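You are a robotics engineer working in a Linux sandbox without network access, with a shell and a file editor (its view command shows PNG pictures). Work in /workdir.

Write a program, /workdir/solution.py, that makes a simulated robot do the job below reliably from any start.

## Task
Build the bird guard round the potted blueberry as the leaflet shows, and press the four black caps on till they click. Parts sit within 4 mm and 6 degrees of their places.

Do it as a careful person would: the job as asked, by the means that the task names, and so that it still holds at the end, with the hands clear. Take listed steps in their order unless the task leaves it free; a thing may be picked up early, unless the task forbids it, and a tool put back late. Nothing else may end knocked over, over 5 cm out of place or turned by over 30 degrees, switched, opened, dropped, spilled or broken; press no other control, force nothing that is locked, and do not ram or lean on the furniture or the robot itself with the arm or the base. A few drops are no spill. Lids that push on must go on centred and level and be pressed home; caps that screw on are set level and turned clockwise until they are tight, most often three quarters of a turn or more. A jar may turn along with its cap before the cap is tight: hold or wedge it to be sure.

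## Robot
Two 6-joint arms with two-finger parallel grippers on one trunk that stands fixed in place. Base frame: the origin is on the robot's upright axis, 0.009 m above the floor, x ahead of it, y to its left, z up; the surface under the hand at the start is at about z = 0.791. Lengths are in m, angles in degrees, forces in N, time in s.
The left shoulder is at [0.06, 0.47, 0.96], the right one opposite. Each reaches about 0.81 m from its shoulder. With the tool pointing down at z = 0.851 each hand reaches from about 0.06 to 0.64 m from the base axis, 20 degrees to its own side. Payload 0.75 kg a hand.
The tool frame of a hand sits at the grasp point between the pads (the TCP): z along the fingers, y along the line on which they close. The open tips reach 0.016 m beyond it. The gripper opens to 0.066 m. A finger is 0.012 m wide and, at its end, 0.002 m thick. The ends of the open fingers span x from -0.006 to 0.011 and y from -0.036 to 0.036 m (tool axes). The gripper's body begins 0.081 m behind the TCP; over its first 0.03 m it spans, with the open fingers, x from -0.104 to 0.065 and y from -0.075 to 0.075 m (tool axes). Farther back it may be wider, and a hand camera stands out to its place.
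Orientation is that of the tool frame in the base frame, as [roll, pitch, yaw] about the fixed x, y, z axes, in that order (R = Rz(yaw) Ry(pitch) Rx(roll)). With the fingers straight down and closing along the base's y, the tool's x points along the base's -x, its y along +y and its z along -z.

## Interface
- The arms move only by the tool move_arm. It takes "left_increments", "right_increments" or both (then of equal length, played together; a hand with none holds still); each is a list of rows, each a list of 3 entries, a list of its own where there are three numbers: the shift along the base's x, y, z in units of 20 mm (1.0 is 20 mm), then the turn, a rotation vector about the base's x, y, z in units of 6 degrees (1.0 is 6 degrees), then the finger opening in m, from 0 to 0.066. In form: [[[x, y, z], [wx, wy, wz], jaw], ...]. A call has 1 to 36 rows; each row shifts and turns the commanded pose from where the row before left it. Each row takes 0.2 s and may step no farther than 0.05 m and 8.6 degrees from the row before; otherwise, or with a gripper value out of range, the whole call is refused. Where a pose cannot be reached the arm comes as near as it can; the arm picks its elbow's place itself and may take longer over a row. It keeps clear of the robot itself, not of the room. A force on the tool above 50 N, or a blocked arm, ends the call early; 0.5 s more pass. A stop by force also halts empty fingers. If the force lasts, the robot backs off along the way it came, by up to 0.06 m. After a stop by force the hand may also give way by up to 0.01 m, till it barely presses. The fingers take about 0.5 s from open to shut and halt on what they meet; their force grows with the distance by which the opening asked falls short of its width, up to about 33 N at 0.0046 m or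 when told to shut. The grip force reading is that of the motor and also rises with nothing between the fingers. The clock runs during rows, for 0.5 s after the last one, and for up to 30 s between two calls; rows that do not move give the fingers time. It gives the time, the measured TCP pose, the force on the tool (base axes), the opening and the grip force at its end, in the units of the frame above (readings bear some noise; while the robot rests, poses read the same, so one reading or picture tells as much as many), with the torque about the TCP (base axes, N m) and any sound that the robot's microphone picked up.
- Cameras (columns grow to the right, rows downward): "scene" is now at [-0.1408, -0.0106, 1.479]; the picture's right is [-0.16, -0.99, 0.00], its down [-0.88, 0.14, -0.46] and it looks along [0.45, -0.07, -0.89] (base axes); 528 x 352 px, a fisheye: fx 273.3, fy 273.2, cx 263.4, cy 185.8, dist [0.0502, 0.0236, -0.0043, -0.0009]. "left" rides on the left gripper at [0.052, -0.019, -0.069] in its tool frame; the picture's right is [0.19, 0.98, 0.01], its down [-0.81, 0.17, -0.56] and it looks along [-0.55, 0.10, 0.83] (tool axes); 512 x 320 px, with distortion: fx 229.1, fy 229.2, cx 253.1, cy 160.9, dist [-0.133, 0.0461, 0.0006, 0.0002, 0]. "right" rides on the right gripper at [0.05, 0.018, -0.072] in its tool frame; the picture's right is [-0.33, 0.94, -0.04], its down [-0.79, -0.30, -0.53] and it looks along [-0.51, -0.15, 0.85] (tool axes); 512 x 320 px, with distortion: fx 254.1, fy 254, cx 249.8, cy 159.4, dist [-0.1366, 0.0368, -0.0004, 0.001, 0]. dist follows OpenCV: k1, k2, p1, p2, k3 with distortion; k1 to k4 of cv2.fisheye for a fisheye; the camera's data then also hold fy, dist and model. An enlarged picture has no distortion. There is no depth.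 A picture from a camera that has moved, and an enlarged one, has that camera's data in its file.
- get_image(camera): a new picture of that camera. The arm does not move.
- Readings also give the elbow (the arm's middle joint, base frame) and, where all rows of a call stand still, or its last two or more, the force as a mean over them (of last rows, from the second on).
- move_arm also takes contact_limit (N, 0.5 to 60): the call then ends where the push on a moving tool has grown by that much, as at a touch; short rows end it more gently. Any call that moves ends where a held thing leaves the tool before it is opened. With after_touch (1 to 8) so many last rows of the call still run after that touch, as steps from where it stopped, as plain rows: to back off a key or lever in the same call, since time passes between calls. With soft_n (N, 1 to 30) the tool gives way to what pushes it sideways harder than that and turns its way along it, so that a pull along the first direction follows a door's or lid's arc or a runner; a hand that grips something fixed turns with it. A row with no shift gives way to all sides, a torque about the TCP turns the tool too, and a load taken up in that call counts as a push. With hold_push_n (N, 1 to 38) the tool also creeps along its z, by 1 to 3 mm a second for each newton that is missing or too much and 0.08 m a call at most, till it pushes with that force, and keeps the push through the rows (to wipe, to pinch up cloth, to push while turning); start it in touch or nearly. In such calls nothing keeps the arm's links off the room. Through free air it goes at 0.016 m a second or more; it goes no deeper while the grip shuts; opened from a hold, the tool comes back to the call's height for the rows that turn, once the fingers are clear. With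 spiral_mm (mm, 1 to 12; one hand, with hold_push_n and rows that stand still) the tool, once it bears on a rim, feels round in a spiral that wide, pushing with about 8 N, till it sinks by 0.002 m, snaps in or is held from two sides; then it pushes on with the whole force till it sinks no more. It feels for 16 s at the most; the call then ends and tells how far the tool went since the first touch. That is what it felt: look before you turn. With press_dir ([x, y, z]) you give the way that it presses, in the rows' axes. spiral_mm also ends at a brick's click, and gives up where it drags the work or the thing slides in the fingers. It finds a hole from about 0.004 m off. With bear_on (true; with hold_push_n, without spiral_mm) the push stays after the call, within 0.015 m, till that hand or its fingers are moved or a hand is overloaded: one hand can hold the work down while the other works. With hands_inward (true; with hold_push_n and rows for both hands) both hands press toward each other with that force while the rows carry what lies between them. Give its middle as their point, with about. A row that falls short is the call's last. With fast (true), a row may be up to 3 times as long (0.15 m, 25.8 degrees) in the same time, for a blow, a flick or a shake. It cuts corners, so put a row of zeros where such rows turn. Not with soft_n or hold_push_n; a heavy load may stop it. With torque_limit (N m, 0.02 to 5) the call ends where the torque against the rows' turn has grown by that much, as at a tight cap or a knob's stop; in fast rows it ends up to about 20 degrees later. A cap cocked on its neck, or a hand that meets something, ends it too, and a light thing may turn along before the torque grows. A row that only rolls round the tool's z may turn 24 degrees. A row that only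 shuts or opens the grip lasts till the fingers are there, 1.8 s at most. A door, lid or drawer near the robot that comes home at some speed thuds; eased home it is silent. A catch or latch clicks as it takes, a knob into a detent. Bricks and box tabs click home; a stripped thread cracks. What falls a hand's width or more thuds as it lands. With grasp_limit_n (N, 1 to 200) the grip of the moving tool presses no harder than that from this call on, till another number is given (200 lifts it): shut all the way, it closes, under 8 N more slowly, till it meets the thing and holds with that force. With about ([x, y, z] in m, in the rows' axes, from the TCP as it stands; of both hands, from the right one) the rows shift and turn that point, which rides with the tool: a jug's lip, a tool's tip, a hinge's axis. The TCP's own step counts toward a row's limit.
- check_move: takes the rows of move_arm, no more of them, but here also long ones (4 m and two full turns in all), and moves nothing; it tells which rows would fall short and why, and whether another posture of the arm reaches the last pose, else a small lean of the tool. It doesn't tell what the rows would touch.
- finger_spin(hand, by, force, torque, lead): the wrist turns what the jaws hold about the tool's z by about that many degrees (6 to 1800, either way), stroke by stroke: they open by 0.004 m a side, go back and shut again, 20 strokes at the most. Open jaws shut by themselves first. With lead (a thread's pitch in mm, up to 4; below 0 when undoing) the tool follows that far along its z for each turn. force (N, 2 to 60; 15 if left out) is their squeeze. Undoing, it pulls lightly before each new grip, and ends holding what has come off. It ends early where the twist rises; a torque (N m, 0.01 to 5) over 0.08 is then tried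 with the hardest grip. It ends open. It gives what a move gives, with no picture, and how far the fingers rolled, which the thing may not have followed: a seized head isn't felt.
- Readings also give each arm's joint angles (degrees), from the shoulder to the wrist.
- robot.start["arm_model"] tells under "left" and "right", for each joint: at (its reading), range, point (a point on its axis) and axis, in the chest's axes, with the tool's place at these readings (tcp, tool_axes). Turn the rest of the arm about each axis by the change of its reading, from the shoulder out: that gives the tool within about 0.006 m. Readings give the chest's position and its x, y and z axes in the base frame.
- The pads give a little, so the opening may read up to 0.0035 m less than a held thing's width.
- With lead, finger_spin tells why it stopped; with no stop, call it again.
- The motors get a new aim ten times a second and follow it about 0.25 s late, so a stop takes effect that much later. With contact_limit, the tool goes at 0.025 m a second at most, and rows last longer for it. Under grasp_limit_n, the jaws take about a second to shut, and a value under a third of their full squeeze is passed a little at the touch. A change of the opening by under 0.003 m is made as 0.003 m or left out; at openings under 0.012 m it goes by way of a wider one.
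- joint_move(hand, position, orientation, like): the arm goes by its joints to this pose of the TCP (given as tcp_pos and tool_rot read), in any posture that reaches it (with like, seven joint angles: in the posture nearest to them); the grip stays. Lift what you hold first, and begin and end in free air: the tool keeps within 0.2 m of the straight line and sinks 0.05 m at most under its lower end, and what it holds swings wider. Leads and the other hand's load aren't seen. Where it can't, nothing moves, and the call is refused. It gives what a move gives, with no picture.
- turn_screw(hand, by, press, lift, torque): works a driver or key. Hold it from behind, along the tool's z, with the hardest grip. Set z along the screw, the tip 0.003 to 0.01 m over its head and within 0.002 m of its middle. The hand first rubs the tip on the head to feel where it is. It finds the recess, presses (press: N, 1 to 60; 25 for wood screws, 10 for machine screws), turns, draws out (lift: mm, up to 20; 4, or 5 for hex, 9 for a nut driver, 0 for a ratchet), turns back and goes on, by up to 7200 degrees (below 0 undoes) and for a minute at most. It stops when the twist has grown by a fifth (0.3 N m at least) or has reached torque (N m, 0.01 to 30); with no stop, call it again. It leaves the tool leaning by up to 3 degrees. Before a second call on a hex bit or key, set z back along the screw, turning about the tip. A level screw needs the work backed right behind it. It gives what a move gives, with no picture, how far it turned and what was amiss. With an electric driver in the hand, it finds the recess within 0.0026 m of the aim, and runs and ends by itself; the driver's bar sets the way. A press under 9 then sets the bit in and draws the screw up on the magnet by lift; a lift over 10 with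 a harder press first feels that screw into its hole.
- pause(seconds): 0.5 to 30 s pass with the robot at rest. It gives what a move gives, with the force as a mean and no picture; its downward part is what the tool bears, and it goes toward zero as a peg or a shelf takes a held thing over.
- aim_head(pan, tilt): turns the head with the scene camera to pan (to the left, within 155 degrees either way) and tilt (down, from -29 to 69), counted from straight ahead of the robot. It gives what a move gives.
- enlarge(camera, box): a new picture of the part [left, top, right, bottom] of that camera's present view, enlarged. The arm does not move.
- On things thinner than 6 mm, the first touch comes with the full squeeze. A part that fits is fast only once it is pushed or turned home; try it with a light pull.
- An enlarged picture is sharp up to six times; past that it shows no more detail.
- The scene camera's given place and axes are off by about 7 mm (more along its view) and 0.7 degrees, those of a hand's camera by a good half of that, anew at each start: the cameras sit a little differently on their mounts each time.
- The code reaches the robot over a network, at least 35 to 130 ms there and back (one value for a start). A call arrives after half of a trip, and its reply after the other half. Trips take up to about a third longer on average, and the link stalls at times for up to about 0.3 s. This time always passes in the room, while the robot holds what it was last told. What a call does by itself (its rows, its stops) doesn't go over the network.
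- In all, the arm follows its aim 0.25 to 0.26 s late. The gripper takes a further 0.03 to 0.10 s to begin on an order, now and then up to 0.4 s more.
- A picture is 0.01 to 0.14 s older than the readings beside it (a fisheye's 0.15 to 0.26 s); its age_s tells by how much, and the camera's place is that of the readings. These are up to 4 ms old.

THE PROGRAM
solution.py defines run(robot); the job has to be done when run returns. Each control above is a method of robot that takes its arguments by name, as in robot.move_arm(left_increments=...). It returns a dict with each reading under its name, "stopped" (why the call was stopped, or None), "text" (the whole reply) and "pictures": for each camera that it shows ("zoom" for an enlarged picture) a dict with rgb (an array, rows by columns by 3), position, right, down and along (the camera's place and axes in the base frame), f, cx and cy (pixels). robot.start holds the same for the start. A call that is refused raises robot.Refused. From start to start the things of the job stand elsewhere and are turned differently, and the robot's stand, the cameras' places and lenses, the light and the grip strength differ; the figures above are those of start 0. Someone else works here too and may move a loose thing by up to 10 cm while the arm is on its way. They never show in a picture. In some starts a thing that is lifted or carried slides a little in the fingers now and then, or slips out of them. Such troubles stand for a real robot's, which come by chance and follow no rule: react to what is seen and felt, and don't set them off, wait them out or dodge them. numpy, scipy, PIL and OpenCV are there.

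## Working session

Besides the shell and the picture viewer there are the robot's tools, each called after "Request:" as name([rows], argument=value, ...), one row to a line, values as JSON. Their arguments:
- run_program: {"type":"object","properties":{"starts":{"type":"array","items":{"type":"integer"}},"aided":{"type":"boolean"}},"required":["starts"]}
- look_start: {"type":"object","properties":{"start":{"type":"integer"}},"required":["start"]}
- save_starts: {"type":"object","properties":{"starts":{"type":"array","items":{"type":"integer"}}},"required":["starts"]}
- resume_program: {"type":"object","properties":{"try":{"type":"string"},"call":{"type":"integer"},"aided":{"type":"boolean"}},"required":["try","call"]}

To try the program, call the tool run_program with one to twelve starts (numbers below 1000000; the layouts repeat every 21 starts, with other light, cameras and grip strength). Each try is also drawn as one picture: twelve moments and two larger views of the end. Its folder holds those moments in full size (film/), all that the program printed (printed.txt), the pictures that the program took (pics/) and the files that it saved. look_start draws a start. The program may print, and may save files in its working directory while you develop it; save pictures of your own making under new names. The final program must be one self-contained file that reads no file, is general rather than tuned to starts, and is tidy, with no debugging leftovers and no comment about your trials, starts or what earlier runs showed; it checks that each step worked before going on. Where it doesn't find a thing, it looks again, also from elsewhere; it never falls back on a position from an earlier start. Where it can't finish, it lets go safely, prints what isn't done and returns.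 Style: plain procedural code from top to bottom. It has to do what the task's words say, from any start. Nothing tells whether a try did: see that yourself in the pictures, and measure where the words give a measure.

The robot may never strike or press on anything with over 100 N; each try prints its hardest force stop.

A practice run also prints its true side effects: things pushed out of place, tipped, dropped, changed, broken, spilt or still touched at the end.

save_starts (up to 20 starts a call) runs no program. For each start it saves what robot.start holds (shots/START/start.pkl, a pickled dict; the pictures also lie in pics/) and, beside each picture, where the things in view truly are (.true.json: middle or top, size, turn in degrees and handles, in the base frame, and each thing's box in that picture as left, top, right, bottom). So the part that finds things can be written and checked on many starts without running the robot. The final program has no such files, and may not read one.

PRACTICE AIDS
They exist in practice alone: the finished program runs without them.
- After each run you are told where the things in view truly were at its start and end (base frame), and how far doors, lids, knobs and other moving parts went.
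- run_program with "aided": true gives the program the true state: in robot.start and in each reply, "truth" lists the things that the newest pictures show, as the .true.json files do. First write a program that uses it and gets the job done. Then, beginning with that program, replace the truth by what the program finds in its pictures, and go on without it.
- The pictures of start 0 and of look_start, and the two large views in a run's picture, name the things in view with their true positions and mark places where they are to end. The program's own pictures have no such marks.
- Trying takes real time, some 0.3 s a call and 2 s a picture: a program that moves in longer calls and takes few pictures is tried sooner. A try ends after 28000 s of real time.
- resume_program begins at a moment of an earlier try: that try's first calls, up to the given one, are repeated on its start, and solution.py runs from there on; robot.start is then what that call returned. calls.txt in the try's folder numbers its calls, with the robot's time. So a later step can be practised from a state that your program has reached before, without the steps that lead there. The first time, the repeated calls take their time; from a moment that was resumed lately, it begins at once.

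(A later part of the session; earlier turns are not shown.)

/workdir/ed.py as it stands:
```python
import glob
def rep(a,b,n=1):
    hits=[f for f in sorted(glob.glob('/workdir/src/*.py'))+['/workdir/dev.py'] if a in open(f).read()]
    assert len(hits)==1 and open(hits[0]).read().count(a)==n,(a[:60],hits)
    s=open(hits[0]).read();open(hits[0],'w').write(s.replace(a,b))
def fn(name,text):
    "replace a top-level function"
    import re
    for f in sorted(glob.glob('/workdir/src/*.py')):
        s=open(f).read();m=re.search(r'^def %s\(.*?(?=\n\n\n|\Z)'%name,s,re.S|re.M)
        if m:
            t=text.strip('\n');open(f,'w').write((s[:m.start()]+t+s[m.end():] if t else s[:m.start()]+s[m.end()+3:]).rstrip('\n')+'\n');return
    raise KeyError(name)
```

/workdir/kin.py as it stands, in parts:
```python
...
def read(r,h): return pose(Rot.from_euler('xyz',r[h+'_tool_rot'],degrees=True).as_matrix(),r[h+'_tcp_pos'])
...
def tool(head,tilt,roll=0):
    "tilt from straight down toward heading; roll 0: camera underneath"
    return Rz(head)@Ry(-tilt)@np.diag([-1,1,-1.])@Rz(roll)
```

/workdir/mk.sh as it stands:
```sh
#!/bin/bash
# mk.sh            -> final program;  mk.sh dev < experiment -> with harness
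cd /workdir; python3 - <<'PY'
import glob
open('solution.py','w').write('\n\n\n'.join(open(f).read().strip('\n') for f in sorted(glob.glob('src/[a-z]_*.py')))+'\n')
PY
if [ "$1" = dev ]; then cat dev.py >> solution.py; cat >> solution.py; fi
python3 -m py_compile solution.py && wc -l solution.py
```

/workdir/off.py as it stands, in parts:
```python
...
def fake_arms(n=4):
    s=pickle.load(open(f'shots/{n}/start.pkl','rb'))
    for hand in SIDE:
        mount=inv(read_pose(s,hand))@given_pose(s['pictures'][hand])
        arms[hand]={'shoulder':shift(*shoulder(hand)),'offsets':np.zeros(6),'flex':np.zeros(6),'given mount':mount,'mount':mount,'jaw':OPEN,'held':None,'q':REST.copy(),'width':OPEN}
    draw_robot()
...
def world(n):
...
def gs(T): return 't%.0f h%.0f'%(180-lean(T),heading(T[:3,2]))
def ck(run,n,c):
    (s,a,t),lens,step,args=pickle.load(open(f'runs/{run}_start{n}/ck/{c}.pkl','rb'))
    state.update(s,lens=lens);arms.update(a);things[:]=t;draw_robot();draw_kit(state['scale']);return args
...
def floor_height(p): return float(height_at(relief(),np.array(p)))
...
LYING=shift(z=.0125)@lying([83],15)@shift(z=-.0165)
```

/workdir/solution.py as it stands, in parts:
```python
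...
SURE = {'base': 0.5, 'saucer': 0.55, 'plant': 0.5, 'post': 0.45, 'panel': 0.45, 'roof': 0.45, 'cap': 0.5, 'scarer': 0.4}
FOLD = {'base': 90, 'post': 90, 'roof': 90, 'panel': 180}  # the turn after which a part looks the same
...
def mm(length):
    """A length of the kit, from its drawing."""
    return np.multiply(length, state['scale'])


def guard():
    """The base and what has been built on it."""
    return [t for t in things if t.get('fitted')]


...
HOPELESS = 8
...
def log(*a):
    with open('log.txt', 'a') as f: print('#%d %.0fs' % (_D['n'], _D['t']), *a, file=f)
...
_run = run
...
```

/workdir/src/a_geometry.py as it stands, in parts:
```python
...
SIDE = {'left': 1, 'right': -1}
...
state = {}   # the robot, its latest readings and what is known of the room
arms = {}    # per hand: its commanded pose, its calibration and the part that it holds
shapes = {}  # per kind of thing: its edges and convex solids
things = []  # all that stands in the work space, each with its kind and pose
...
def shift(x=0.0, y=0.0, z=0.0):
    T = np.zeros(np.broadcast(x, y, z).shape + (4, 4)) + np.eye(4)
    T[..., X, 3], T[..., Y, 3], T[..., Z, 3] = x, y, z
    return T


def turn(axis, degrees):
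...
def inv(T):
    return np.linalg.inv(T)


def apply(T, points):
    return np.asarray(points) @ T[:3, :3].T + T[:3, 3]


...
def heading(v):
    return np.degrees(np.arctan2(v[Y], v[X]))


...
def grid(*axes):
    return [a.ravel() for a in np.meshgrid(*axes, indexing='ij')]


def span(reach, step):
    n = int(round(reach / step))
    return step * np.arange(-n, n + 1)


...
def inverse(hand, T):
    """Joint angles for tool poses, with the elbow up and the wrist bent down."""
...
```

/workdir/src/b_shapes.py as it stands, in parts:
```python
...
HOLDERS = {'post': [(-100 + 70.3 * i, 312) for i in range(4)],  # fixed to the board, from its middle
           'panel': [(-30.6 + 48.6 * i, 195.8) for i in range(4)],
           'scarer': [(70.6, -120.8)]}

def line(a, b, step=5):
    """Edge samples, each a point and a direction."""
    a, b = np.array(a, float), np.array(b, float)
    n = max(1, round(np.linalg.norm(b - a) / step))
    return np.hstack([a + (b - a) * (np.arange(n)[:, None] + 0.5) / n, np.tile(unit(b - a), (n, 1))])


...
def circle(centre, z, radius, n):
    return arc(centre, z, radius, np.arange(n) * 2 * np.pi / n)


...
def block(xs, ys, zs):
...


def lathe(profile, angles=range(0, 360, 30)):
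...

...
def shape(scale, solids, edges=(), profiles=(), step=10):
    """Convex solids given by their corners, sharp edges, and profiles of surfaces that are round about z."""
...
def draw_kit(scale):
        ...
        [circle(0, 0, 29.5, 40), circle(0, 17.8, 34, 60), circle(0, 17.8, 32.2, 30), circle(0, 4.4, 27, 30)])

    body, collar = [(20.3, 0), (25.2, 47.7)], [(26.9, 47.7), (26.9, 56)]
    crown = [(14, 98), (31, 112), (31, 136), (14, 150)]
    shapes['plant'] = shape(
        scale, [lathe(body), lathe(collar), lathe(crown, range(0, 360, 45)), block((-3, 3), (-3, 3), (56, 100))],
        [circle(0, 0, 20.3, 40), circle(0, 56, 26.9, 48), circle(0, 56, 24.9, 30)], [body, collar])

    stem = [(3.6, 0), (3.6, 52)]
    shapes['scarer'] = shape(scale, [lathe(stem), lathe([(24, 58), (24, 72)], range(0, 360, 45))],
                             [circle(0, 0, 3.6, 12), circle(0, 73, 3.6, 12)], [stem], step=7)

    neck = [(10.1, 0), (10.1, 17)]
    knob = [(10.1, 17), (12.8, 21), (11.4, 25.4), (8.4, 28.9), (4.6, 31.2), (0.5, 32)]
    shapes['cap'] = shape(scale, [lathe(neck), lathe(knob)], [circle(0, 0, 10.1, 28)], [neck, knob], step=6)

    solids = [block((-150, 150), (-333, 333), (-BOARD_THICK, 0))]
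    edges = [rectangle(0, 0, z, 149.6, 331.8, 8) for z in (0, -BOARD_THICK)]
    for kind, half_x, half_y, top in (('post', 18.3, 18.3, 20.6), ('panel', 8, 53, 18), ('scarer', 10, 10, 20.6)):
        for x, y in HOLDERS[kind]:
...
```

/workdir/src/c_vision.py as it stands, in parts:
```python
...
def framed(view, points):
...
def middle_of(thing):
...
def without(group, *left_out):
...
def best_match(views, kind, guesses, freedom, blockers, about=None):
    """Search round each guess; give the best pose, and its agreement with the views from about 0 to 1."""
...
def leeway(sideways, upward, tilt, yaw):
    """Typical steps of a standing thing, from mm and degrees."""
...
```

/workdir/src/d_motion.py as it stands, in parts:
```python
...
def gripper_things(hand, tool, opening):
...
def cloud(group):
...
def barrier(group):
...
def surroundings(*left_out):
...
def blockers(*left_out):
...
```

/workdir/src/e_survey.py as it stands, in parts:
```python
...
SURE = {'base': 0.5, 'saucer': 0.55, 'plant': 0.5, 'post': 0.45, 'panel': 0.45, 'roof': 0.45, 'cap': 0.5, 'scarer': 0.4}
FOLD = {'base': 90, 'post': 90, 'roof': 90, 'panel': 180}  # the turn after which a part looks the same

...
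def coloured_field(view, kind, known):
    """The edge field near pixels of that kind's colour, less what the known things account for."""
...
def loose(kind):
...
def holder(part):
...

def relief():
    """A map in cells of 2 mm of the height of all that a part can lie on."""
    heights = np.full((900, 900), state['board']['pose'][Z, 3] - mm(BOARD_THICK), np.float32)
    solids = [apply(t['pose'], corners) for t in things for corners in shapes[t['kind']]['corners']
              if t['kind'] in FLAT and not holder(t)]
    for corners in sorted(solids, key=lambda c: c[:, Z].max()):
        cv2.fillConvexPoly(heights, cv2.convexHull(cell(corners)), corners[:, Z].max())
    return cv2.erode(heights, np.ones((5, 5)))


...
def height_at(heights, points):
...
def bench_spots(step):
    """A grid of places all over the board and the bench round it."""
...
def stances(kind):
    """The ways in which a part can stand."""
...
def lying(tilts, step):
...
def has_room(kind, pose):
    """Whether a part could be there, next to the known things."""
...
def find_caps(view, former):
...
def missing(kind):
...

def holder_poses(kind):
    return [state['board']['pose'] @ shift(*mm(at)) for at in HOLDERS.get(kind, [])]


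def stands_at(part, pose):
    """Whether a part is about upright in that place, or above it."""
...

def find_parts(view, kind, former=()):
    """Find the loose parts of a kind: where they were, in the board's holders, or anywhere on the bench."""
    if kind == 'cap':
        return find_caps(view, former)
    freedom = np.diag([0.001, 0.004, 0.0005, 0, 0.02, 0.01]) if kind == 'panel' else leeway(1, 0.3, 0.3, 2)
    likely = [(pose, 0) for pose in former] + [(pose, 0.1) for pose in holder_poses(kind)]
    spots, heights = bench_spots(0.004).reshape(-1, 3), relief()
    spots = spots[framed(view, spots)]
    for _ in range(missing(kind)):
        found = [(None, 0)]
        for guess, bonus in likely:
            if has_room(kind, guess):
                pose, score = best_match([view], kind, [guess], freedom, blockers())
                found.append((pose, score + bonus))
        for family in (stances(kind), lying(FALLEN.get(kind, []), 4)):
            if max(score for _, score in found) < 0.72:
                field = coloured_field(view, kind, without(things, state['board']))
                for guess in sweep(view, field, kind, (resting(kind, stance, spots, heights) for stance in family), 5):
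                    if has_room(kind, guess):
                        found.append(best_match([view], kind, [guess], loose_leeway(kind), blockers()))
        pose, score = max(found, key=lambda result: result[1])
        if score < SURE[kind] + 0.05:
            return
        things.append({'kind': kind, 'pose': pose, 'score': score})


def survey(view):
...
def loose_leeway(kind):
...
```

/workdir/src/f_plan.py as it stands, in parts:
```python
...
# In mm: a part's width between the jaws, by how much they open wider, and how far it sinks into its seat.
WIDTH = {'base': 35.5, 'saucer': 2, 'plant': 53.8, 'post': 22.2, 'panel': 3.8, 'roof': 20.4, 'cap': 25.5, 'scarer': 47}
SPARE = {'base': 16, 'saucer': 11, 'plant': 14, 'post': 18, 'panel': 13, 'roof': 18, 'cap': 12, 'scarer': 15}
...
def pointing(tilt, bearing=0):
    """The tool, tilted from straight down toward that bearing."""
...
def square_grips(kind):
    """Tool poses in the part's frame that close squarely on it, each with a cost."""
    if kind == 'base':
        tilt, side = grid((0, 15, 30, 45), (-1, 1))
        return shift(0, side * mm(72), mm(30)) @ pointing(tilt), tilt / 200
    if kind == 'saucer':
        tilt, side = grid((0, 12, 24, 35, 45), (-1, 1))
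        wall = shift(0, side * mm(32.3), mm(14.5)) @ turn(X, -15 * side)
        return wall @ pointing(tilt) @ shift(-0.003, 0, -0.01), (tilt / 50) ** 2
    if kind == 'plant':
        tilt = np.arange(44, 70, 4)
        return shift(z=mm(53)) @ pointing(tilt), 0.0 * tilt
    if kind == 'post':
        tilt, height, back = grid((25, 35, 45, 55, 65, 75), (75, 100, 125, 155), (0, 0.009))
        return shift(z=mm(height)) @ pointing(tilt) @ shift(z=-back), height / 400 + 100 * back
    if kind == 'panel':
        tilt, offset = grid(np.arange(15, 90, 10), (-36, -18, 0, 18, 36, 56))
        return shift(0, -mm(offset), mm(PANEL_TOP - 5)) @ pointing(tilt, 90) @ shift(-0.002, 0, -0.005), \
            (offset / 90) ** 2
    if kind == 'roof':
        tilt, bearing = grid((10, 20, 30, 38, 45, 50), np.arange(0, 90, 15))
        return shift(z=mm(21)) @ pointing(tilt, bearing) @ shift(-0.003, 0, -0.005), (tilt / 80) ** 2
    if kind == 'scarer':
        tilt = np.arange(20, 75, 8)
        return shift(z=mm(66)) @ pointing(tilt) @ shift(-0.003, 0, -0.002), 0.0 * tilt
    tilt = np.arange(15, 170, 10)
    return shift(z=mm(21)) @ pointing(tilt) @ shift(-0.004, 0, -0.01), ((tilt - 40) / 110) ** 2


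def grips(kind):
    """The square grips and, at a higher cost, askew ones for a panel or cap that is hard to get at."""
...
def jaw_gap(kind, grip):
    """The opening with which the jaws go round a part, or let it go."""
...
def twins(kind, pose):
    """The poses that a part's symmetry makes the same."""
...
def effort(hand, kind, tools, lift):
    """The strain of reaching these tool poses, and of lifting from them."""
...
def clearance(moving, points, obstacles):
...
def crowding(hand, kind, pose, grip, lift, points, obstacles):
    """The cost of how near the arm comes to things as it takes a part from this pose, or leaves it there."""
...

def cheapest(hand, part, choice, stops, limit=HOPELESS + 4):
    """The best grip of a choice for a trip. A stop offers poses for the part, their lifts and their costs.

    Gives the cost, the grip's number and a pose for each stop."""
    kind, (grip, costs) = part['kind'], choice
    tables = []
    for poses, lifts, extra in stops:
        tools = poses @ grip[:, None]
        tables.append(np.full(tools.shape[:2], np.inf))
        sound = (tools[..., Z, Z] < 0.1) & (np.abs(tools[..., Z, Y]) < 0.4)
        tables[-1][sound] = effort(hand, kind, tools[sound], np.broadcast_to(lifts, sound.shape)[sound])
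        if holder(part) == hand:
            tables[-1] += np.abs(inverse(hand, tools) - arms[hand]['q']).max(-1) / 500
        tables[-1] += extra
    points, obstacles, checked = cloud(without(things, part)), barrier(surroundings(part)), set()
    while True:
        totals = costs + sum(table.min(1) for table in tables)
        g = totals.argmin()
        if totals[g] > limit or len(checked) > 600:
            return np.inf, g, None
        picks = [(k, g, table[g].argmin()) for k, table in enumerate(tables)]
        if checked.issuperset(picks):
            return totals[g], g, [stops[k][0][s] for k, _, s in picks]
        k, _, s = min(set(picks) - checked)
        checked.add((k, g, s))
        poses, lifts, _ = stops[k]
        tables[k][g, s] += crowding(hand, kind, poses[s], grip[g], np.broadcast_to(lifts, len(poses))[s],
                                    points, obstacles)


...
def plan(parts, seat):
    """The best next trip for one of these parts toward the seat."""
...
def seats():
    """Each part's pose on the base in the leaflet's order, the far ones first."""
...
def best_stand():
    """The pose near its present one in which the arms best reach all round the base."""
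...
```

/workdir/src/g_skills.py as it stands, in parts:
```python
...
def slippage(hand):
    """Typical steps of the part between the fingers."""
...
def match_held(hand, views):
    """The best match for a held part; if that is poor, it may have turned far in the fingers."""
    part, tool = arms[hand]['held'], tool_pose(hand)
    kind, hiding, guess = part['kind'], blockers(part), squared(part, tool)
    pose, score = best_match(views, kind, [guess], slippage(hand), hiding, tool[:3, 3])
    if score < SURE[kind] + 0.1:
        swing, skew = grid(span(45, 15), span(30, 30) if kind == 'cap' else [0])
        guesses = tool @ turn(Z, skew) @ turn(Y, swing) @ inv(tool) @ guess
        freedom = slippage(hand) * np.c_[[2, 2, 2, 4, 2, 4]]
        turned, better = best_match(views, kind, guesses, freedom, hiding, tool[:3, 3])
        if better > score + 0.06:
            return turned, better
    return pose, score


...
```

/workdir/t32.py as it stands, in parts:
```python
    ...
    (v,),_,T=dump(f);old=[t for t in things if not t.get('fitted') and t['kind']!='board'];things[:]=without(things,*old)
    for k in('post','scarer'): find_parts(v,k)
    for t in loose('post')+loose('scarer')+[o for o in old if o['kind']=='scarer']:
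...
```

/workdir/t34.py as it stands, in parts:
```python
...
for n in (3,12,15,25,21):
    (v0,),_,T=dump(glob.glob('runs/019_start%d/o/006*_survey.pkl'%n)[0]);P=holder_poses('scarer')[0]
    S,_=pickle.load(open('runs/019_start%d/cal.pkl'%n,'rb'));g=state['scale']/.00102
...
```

View /workdir/v/a.jpg

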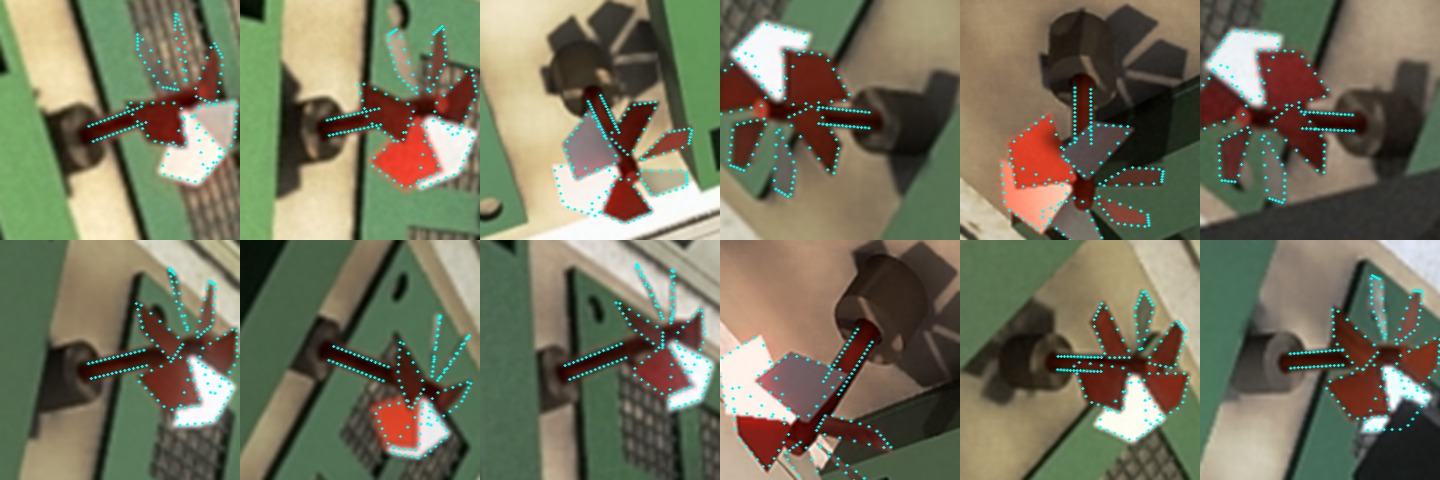

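```bash
cd /workdir && python3 - <<'EOF'
from ed import *
rep("""    stem = [(3.6, 0), (3.6, 52)]
    shapes['scarer'] = shape(scale, [lathe(stem), lathe([(24, 58), (24, 72)], range(0, 360, 45))],
                             [circle(0, 0, 3.6, 12), circle(0, 73, 3.6, 12)], [stem], step=7)
""","""    stem, kite = [(2.9, 0), (2.9, 73)], [(4, -0.8, 0), (21.8, -13.9, 0), (26.4, 0.2, 0), (18.3, 10.3, 0)]
    vanes = [apply(shift(z=66.6) @ turn(Z, a) @ turn(X, 29), kite) for a in range(46, 360, 60)]
    shapes['scarer'] = shape(
        scale, [lathe(stem)] + [np.vstack([vane, vane - [0, 0, 0.8]]) for vane in vanes],
        [circle(0, 0, 2.9, 12)] + [line(vane[i - 1], vane[i], 3.5) for vane in vanes for i in range(4)], [stem], step=7)
""")
rep("'roof': 90, 'panel': 180}  # the turn after which a part looks the same","'roof': 90, 'panel': 180, 'scarer': 60}  # the turn after which a part looks the same")
rep("'cap': 25.5, 'scarer': 47}","'cap': 25.5, 'scarer': 51}")
rep("""        tilt = np.arange(20, 75, 8)
        return shift(z=mm(66)) @ pointing(tilt) @ shift(-0.003, 0, -0.002), 0.0 * tilt""","""        tilt, bearing = grid(np.arange(20, 75, 8), np.arange(0, 60, 15))
        return shift(z=mm(64)) @ pointing(tilt, bearing) @ shift(-0.003, 0, 0.002), 0.0 * tilt""")
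fn('holder_poses','''
def holder_poses(kind):
    yaws = range(0, FOLD[kind], 15) if kind == 'scarer' else [0]
    return [state['board']['pose'] @ shift(*mm(at)) @ turn(Z, yaw) for at in HOLDERS.get(kind, []) for yaw in yaws]
''')
fn('find_parts','''
def find_parts(view, kind, former=()):
    """Find the loose parts of a kind: where they were, in the board's holders, or anywhere on the bench."""
    if kind == 'cap':
        return find_caps(view, former)
    freedom = np.diag([0.001, 0.004, 0.0005, 0, 0.02, 0.01]) if kind == 'panel' else leeway(1.5, 0.8, 0.5, 3)
    likely = [(pose, 0) for pose in former] + [(pose, 0.1) for pose in holder_poses(kind)]
    spots, heights = bench_spots(0.004).reshape(-1, 3), relief()
    spots = spots[framed(view, spots)]
    for _ in range(missing(kind)):
        found = [(None, SURE[kind] + 0.05)]
        for guess, bonus in likely:
            if has_room(kind, guess):
                pose, score = best_match([view], kind, [guess], freedom, blockers())
                found.append((pose, score + bonus))
        for family, good in ((stances(kind), 0.72), (lying(FALLEN.get(kind, []), 4), found[0][1])):
            if max(score for _, score in found) <= good:
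                field = coloured_field(view, kind, without(things, state['board']))
                for guess in sweep(view, field, kind, (resting(kind, stance, spots, heights) for stance in family), 5):
                    if has_room(kind, guess):
                        found.append(best_match([view], kind, [guess], loose_leeway(kind), blockers()))
        pose, score = max(found, key=lambda result: result[1])
        if pose is None:
            return
        things.append({'kind': kind, 'pose': pose, 'score': score})
''')
rep("""    pose, score = best_match(views, kind, [guess], slippage(hand), hiding, tool[:3, 3])
    if score < SURE""","""    guesses = guess @ turn(Z, span(16, 8) if kind == 'scarer' else [0])
    pose, score = best_match(views, kind, guesses, slippage(hand), hiding, tool[:3, 3])
    if score < SURE""")
EOF
python3 t32.py; cat > t36.py <<'EOF'
"why is a cap not to be had"
exec(open('off.py').read())
def why(part):
    G,C=grips('cap');poses=twins('cap',part['pose']);points,obst=cloud(without(things,part)),barrier(surroundings(part));R=[]
    for h in SIDE:
        tools=poses@G[:,None];sound=(tools[...,Z,Z]<.1)&(np.abs(tools[...,Z,Y])<.4);e=np.full(sound.shape,np.inf);e[sound]=effort(h,'cap',tools[sound],.035)
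        print(h,np.isfinite(e).sum())
        for g,s in zip(*np.nonzero(np.isfinite(e))):
            m=gripper_things(h,tools[g,s],jaw_gap('cap',G[g]));f,p=clearance(m[:2],points,obst),clearance(m[2:],points,obst)
            R.append((min(f-.0005,p-.003),f,p,h,e[g,s]+C[g],gs(tools[g,s]),'y%.0f'%heading((inv(state['board']['pose'])@tools[g,s])[:3,1]),crowding(h,'cap',poses[s],G[g],.035,points,obst) if min(f,p)>0 else -1))
    R.sort(reverse=True);print(sum(0<=r[-1]<99 for r in R))
    for r in R[:5]: print(np.array(r[1:3])*1000,*r[3:])
if __name__=='__main__':
    ck('019',23,631);why(loose('cap')[0])
EOF
python3 t36.py
```

```text
5 post 0.84 [-7.61 -4.77 -1.14] [-101.   310.8   -0.8]
5 post 0.82 [-6.48 -3.69 -1.18] [-30.8 310.9  -0.9]
5 post 0.67 [-5.75  0.75 -0.8 ] [109.2 314.   -0.5]
5 post 0.65 [-5.69 -1.67 -0.95] [ 39.9 311.   -0.7]
5 scarer 0.70 [6.8  0.17 0.65] [  71.6 -116.7    0. ]
9 post 0.89 [-4.58 -3.59  1.57] [-100.8  311.9   -0.4]
9 post 0.86 [-5.23 -4.26  1.36] [-31.  312.1  -0.6]
9 post 0.82 [-5.27 -4.55  0.92] [108.9 312.5  -1. ]
9 post 0.74 [-4.77 -3.96  1.13] [ 38.9 312.2  -0.8]
9 scarer 0.72 [ 0.64 -2.49  2.39] [  73.  -116.5    0.4]
9 scarer 0.54 [11.8  -4.31  2.  ] [  83.7 -118.9    0. ]
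23 post 0.87 [ 3.21 -0.16 -0.29] [-100.2  311.5   -0.2]
23 post 0.81 [ 3.62  0.17 -0.48] [-30.4 311.7  -0.4]
23 post 0.75 [ 3.22  0.43 -0.63] [ 39.5 312.   -0.5]
23 post 0.77 [ 2.95  0.77 -0.76] [109.6 312.2  -0.6]
23 scarer 0.76 [9.58 2.16 0.89] [  72.5 -117.5    0.2]
[-84.5 348.4  -0.3] t82 h31 -0.00051641464
left 4726
right 182
75
[ 6.07 18.87] left 3.5024335061531944 t7 h-104 y-179 0.017643562
[ 5.52 14.72] left 3.5025364160054897 t9 h-67 y-178 0.057114862
[ 5.51 13.49] left 3.5022144237510853 t14 h-96 y1 0.09457491
[ 4.79 11.62] left 3.5076252022306864 t15 h-76 y2 0.24942917
[ 4.31 20.  ] left 3.502311365857856 t7 h-104 y1 0.15466586
```

```bash
cd /workdir && python3 - <<'EOF'
from ed import *
rep("'scarer': [(70.6, -120.8)]","'scarer': [(71, -118.5)]")
rep('''def relief():
    """A map in cells of 2 mm of the height of all that a part can lie on."""''','''def relief(trim=2):
    """A map in cells of 2 mm of the height of all that a part can lie on, trimmed all round by so many cells."""''')
rep("return cv2.erode(heights, np.ones((5, 5)))","return cv2.erode(heights, np.ones((2 * trim + 1,) * 2))")
rep("""        sound = (tools[..., Z, Z] < 0.1) & (np.abs(tools[..., Z, Y]) < 0.4)
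""","""        sound = (tools[..., Z, Z] < 0.1) & (np.abs(tools[..., Z, Y]) < 0.4)
        if kind == 'cap':
            sound &= off_the_floor(hand, tools, np.c_[[jaw_gap(kind, g) for g in grip]])
""")
rep("""def cheapest(hand""",'''def off_the_floor(hand, tools, openings):
    """A quick test of which tool poses keep the fingertips and the camera above the bench and board."""
    marks = [shift(x, side * (openings / 2 + 0.002), 0.016) for x in (-0.003, 0.011) for side in (-1, 1)]
    points = np.array([(tools @ mark)[..., :3, 3] for mark in (*marks, shift(0.02) @ arms[hand]['mount'])])
    return (points[..., Z] > height_at(relief(0), points)).all(0)


def cheapest(hand''')
rep("len(checked) > 600","len(checked) > 1200")
EOF
python3 t22.py;  cat > t37.py <<'EOF'
__name__='x';exec(open('t36.py').read())
fake_arms()
for n,k in((14,4),(18,6)):
    world(n);P=best_stand();things[0]['pose']=P
    for kind,seat in seats():
        if kind not in('cap','scarer') and loose(kind): loose(kind)[0].update(pose=P@seat,fitted=True)
    part=max(loose('cap'),key=lambda p:p['pose'][0,3]);p=middle_of(part);part['pose']=shift(p[0],p[1],floor_height(p))@LYING[k];why(part)
for n in (14,35,56,18,39,60,6,27,48):
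    print(n,[(u['centre'],u['yaw']) for u in tthings(n) if u['name']=='post cap' and u['centre'][0]>.58][:1])
EOF
python3 t37.py
```

```text
16 left put down 2.1 [[46, 16, 120, -11, 44, -89], [57, 43, 68, -8, 68, -90]] | right seat 0.3 [[64, 43, 74, -23, 42, -132], [23, 35, 63, 52, 54, -72]] |  18s
23 left put down 5.6 [[39, 15, 119, 9, 43, 125], [66, 42, 69, -6, 65, -111]] | right seat 0.5 [[64, 34, 84, -9, 55, 128], [75, 35, 80, -84, 91, 116]] |  6s
12 right seat 3.1 [[74, 42, 72, -22, 63, -11], [14, 15, 112, 91, 79, 53]] |  17s
25 right seat 0.2 [[27, 41, 87, 111, 32, -129], [61, 40, 53, -65, 53, 76]] |  0s
left 911
right 0
22
[ 3.39 13.  ] left 5.053535235241519 t36 h-7 y88 0.33623937
[3.18 7.76] left 4.611439570458132 t41 h1 y90 0.82748735
[2.65 6.57] left 3.755901666674387 t43 h-6 y88 1.2234037
[ 2.6  13.17] left 4.586153031830635 t36 h-14 y74 0.4568032
[ 2.57 19.05] left 4.883652017961764 t34 h-32 y68 0.4009873
left 1652
right 0
28
[ 3.29 17.67] left 4.710528915100554 t24 h-21 y-99 0.337171
[ 3.2  17.28] left 4.487831270300038 t26 h-19 y79 0.323624
[ 2.87 16.94] left 4.2992832743857035 t26 h-19 y-101 0.44128066
[ 2.75 17.67] left 3.958852048512862 t30 h-18 y81 0.3686674
[ 2.61 10.44] left 3.9104873042888886 t30 h-18 y-99 0.63544065
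14 [([0.681, 0.128, 0.821], 103.0)]
35 []
56 [([0.681, 0.124, 0.82], 119.0)]
18 [([0.613, 0.079, 0.818], 72.0)]
39 [([0.621, 0.067, 0.818], 85.0)]
60 [([0.624, 0.084, 0.818], -46.0)]
6 [([0.631, 0.299, 0.815], -133.0)]
27 [([0.629, 0.212, 0.815], -163.0)]
48 [([0.629, 0.212, 0.815], -163.0)]
```

```bash
cd /workdir && (timeout 560 python3 t12.py 14 31 > /tmp/a.txt 2>&1 & timeout 560 python3 t12.py 18 32 > /tmp/b.txt 2>&1; wait); cat /tmp/a.txt /tmp/b.txt; ./mk.sh dev <<'EOF'
def experiment(robot): _run(robot); log('END', len(guard()))
EOF
python3 -m pyflakes solution.py 2>/dev/null | grep -v redefinition | head; grep -n "OPENING\|standing_leeway\|darkness" solution.py; cp -r src old/src_020
```

```text
== 14 [ 0.54 -0.11  0.82] yaw -0 move [-30.   0.] -8 0.3s
 saucer Rs0.2 t15 plant Rs0.1 t56
 post Lh2.7 Rs0.8 z159t65 | Lh2.1 Rs0.2 z102t75 | Lh2.1 Rs0.3 z77t75 | Ls0.3 z128t45
 panel Lh3.5 Rs1.9 d40t65 | Lh2.0 Rs0.4 d0t45 4s | Ls3.3 d40t65 | Lh2.2 Rs0.4 d0t45
 roof Rs0.1 t30
 cap Lp3.0 Ls0.4 t75 10s | Lp6.6 Rs0.6 t65 4s | Rs0.1 t75 | Ls0.1 t75 scarer Rs0.0 t60
== 31 [ 0.47 -0.03  0.81] yaw 1 move [0. 0.] 0 0.3s
 saucer Rs0.2 t19 plant Rs0.2 t56
 post Ls0.4 z162t55 | Lh2.2 Rs0.1 z162t45 | Ls0.4 z162t55 | Ls0.3 z105t45
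 panel Lh4.7 Rs3.0 d40t65 5s | Lh2.2 Rs0.6 d0t45 | Ls1.4 d40t65 | Ls1.1 d30t55
 roof Rs0.2 t30
 cap Ls0.1 t75 | Lp3.1 Rs1.1 t55 9s | Rs0.2 t85 | Ls0.1 t65 scarer Rs0.0 t60
2157 solution.pybash:  6559 Killed                     timeout 560 python3 t12.py 18 32 > /tmp/b.txt 2>&1
```

```bash
cd /workdir && python3 - <<'EOF'
from ed import *
fn('off_the_floor','''
def off_the_floor(hand, tools, opening, heights):
    """A quick test of which tool poses keep the fingertips and the camera above the bench and board."""
    marks = np.vstack([block((-3, 11), (-1, 1), [16]) * [0.001, opening / 2 + 0.002, 0.001],
                       arms[hand]['mount'][:3, 3] + [0.02, 0, 0]])
    points = marks @ tools[:, :3, :3].transpose(0, 2, 1) + tools[:, None, :3, 3]
    return (points[..., Z] > height_at(heights, points)).all(1)


def appraise(hand, part, grip, stops, points, obstacles, heights):
    """Ever closer lower bounds on the cost of a trip with this grip. The last one comes with a pose for each stop."""
    kind, tables, trip = part['kind'], [], []
    for poses, lifts, extra in stops:
        tools, table = poses @ grip, np.full(len(poses), np.inf)
        sound = (tools[:, Z, Z] < 0.1) & (np.abs(tools[:, Z, Y]) < 0.4)
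        if kind == 'cap':
            sound &= off_the_floor(hand, tools, jaw_gap(kind, grip), heights)
        table[sound] = effort(hand, kind, tools[sound], np.broadcast_to(lifts, len(poses))[sound])
        if holder(part) == hand:
            table += np.abs(inverse(hand, tools) - arms[hand]['q']).max(-1) / 500
        tables.append(table + extra)
        yield sum(table.min() for table in tables), None
    for table, (poses, lifts, _) in zip(tables, stops):
        checked = set()
        while (best := table.argmin()) not in checked:
            checked.add(best)
            lift = np.broadcast_to(lifts, len(poses))[best]
            table[best] += crowding(hand, kind, poses[best], grip, lift, points, obstacles)
            yield sum(table.min() for table in tables), None
        trip.append(poses[best])
    yield sum(table.min() for table in tables), trip
''')
fn('cheapest','''
def cheapest(hand, part, choice, stops, limit=HOPELESS + 4):
    """The best grip of a choice for a trip. A stop offers poses for the part, their lifts and their costs.

    Gives the cost, the grip's number and a pose for each stop."""
    scene = cloud(without(things, part)), barrier(surroundings(part)), relief(0)
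    appraisals = [appraise(hand, part, grip, stops, *scene) for grip in choice[0]]
    bounds, trips = np.zeros(len(appraisals)), {}
    for _ in range(4000):
        g = (choice[1] + bounds).argmin()
        if choice[1][g] + bounds[g] > limit:
            break
        if trips.get(g):
            return choice[1][g] + bounds[g], g, trips[g]
        bounds[g], trips[g] = next(appraisals[g])
    return np.inf, g, None
''')
EOF
python3 --version; (/usr/bin/time -f %MKB timeout 560 python3 t22.py > /tmp/a.txt 2>&1 || timeout 560 python3 t22.py > /tmp/a.txt 2>&1 & timeout 560 python3 t12.py 18 32 > /tmp/b.txt 2>&1; wait); cat /tmp/a.txt /tmp/b.txt; ./mk.sh dev <<'EOF'
def experiment(robot): _run(robot); log('END', len(guard()))
EOF
rm -r old/src_020; cp -r src old/src_020
```

```text
Python 3.13.15
16 left put down 2.1 [[46, 16, 120, -11, 44, -89], [57, 43, 68, -8, 68, -90]] | right seat 0.3 [[64, 43, 74, -23, 42, -132], [23, 35, 63, 52, 54, -72]] |  4s
23 left put down 5.6 [[39, 15, 119, 9, 43, 125], [66, 42, 69, -6, 65, -111]] | right seat 0.5 [[64, 34, 84, -9, 55, 128], [75, 35, 80, -84, 91, 116]] |  3s
12 right seat 3.1 [[74, 42, 72, -22, 63, -11], [14, 15, 112, 91, 79, 53]] |  4s
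25 right seat 0.2 [[27, 41, 87, 111, 32, -129], [61, 40, 53, -65, 53, 76]] |  0s
== 18 [ 0.49 -0.09  0.82] yaw 1 move [0. 0.] 0 0.2s
 saucer Rs0.2 t15 plant Rs0.2 t56
 post Ls1.4 z156t65 | Lh2.1 Rs0.1 z156t45 | Ls1.0 z156t65 | Ls0.3 z126t45
 panel Lh4.2 Rs2.7 d40t65 4s | Rs2.0 d20t55 | Ls3.0 d40t65 | Ls1.5 d40t65
 roof Rs0.1 t30
 cap Ls0.1 t65 | Lp1.6 Rs0.0 t45 | Rs0.1 t75 | FAIL 13s scarer Rs0.0 t60
== 32 [ 0.52 -0.16  0.82] yaw -2 move [0. 0.] 0 0.2s
 saucer Rs0.3 t15 plant Rs0.2 t56
 post Rs1.0 z160t65 | Lh2.1 Rs0.1 z160t35 | Lh2.1 Rs0.2 z78t55 | Ls0.9 z160t75
 panel Lh5.1 Rs3.6 d40t75 4s | Rs1.2 d20t45 | Lh2.9 Rs1.4 d30t55 3s | Lh4.9 Rs0.6 d10t35
 roof Rs0.1 t20
 cap Lp2.2 Rs0.0 t45 | Rs0.2 t85 | Rs0.5 t85 | Ls0.1 t75 scarer Rs0.0 t52
2167 solution.py
```

```bash
cd /workdir && cat > t37.py <<'EOF'
__name__='x';exec(open('t36.py').read())
fake_arms()
for n in(18,):
    world(n);P=best_stand();things[0]['pose']=P
    for kind,seat in seats():
        if kind not in('cap','scarer') and loose(kind): loose(kind)[0].update(pose=P@seat,fitted=True)
    seat=P@seats()[-2][1]
    for part in loose('cap'):
        print((apply(inv(state['board']['pose']),middle_of(part))/state['scale']).round(1),gs(part['pose']@turn(X,180)),[round(cheapest(h,part,grips('cap'),[(twins('cap',part['pose']),.035,0)])[0],1) for h in SIDE])
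    why(part)
EOF
python3 t37.py
```

```text
[-42.1 394.1   0.4] t83 h120 [np.float64(0.1), inf]
[-142.5  321.    12.4] t83 h45 [np.float64(0.1), np.float64(3.4)]
[-175.9   35.9    0.4] t83 h0 [np.float64(0.1), np.float64(0.1)]
[166.9 161.4   0.4] t83 h-90 [np.float64(4.3), inf]
left 1648
right 0
31
[ 3.29 17.72] left 4.740671036590232 t24 h-21 y-99 0.29959625
[ 3.2  17.27] left 4.513952348064197 t26 h-19 y79 0.29520342
[ 2.87 17.01] left 4.309810382908619 t26 h-19 y-101 0.37525222
[ 2.75 17.72] left 3.964147250471163 t30 h-18 y81 0.3686674
[ 2.61 10.44] left 3.9146890510811687 t30 h-18 y-99 0.63544065
```

```bash
cd /workdir && sed -i '$d' t37.py && cat >> t37.py <<'EOF'
    things[:]=without(things,*loose('cap')[:3]);p=middle_of(part)
    ap=appraise;N=[0]
    def appraise(*a):
        for r in ap(*a): N[0]+=1;yield r
    for st in LYING[::3]:
        part['pose']=shift(p[0],p[1],floor_height(p))@st;N[0]=0;t0=time.time()
        try: r=plan([part],seat);r=r['way'],r['cost']
        except Setback: r='FAIL'
        print(r,N,'%.0fs'%(time.time()-t0))
EOF
python3 t37.py | tail -8
```

```text
('put down', np.float64(3.350385800369594)) [1612] 1s
('put down', np.float64(6.450063191466519)) [3606] 5s
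FAIL [6681] 14s
('put down', np.float64(6.203922155014999)) [3366] 3s
('seat', np.float64(2.3644214648867656)) [875] 1s
('put down', np.float64(5.818823440065878)) [3575] 4s
('put down', np.float64(7.005071956465904)) [5303] 9s
('put down', np.float64(5.312574043098882)) [2954] 3s
```

```bash
cd /workdir && python3 - <<'EOF'
from ed import *
rep("for _ in range(4000):","for _ in range(12000):")
rep("""        tools, table = poses @ grip, np.full(len(poses), np.inf)
        sound = (tools[:, Z, Z] < 0.1) & (np.abs(tools[:, Z, Y]) < 0.4)
        if kind == 'cap':
            sound &= off_the_floor(hand, tools, jaw_gap(kind, grip), heights)
        table[sound] = effort(hand, kind, tools[sound], np.broadcast_to(lifts, len(poses))[sound])
        if holder(part) == hand:
            table += np.abs(inverse(hand, tools) - arms[hand]['q']).max(-1) / 500
        tables.append(table + extra)
""","""        tables.append(extra + reach_costs(hand, part, grip, poses, lifts, heights))
""")
rep("""def appraise(""",'''def reach_costs(hand, part, grip, poses, lifts, heights):
    """The cost of holding a part in each of these poses, if nothing stands in the way."""
    kind, tools, costs = part['kind'], poses @ grip, np.full(len(poses), np.inf)
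    sound = (tools[:, Z, Z] < 0.1) & (np.abs(tools[:, Z, Y]) < 0.4)
    if kind == 'cap':
        sound &= off_the_floor(hand, tools, jaw_gap(kind, grip), heights)
    costs[sound] = effort(hand, kind, tools[sound], np.broadcast_to(lifts, len(poses))[sound])
    if holder(part) == hand:
        costs += np.abs(inverse(hand, tools) - arms[hand]['q']).max(-1) / 500
    return costs


def appraise(''')
EOF
/usr/bin/time -f %MKB python3 t37.py | tail -8; ./mk.sh dev <<'EOF'
def experiment(robot): _run(robot); log('END', len(guard()))
EOF
rm -r old/src_020; cp -r src old/src_020
```

```text
2172 solution.pybash: /usr/bin/time: No such file or directory
```

```bash
cd /workdir && echo "import resource;print(resource.getrusage(0).ru_maxrss//1000,'MB')" >> t37.py; python3 t37.py | tail -9
```

```text
('put down', np.float64(3.350385800369594)) [1612] 1s
('put down', np.float64(6.450063191466519)) [3606] 4s
('put down', np.float64(6.188860374073781)) [6975] 15s
('put down', np.float64(6.203922155014999)) [3366] 3s
('seat', np.float64(2.3644214648867656)) [875] 1s
('put down', np.float64(5.818823440065878)) [3575] 4s
('put down', np.float64(7.005071956465904)) [5303] 9s
('put down', np.float64(5.312574043098882)) [2954] 3s
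173 MB
```

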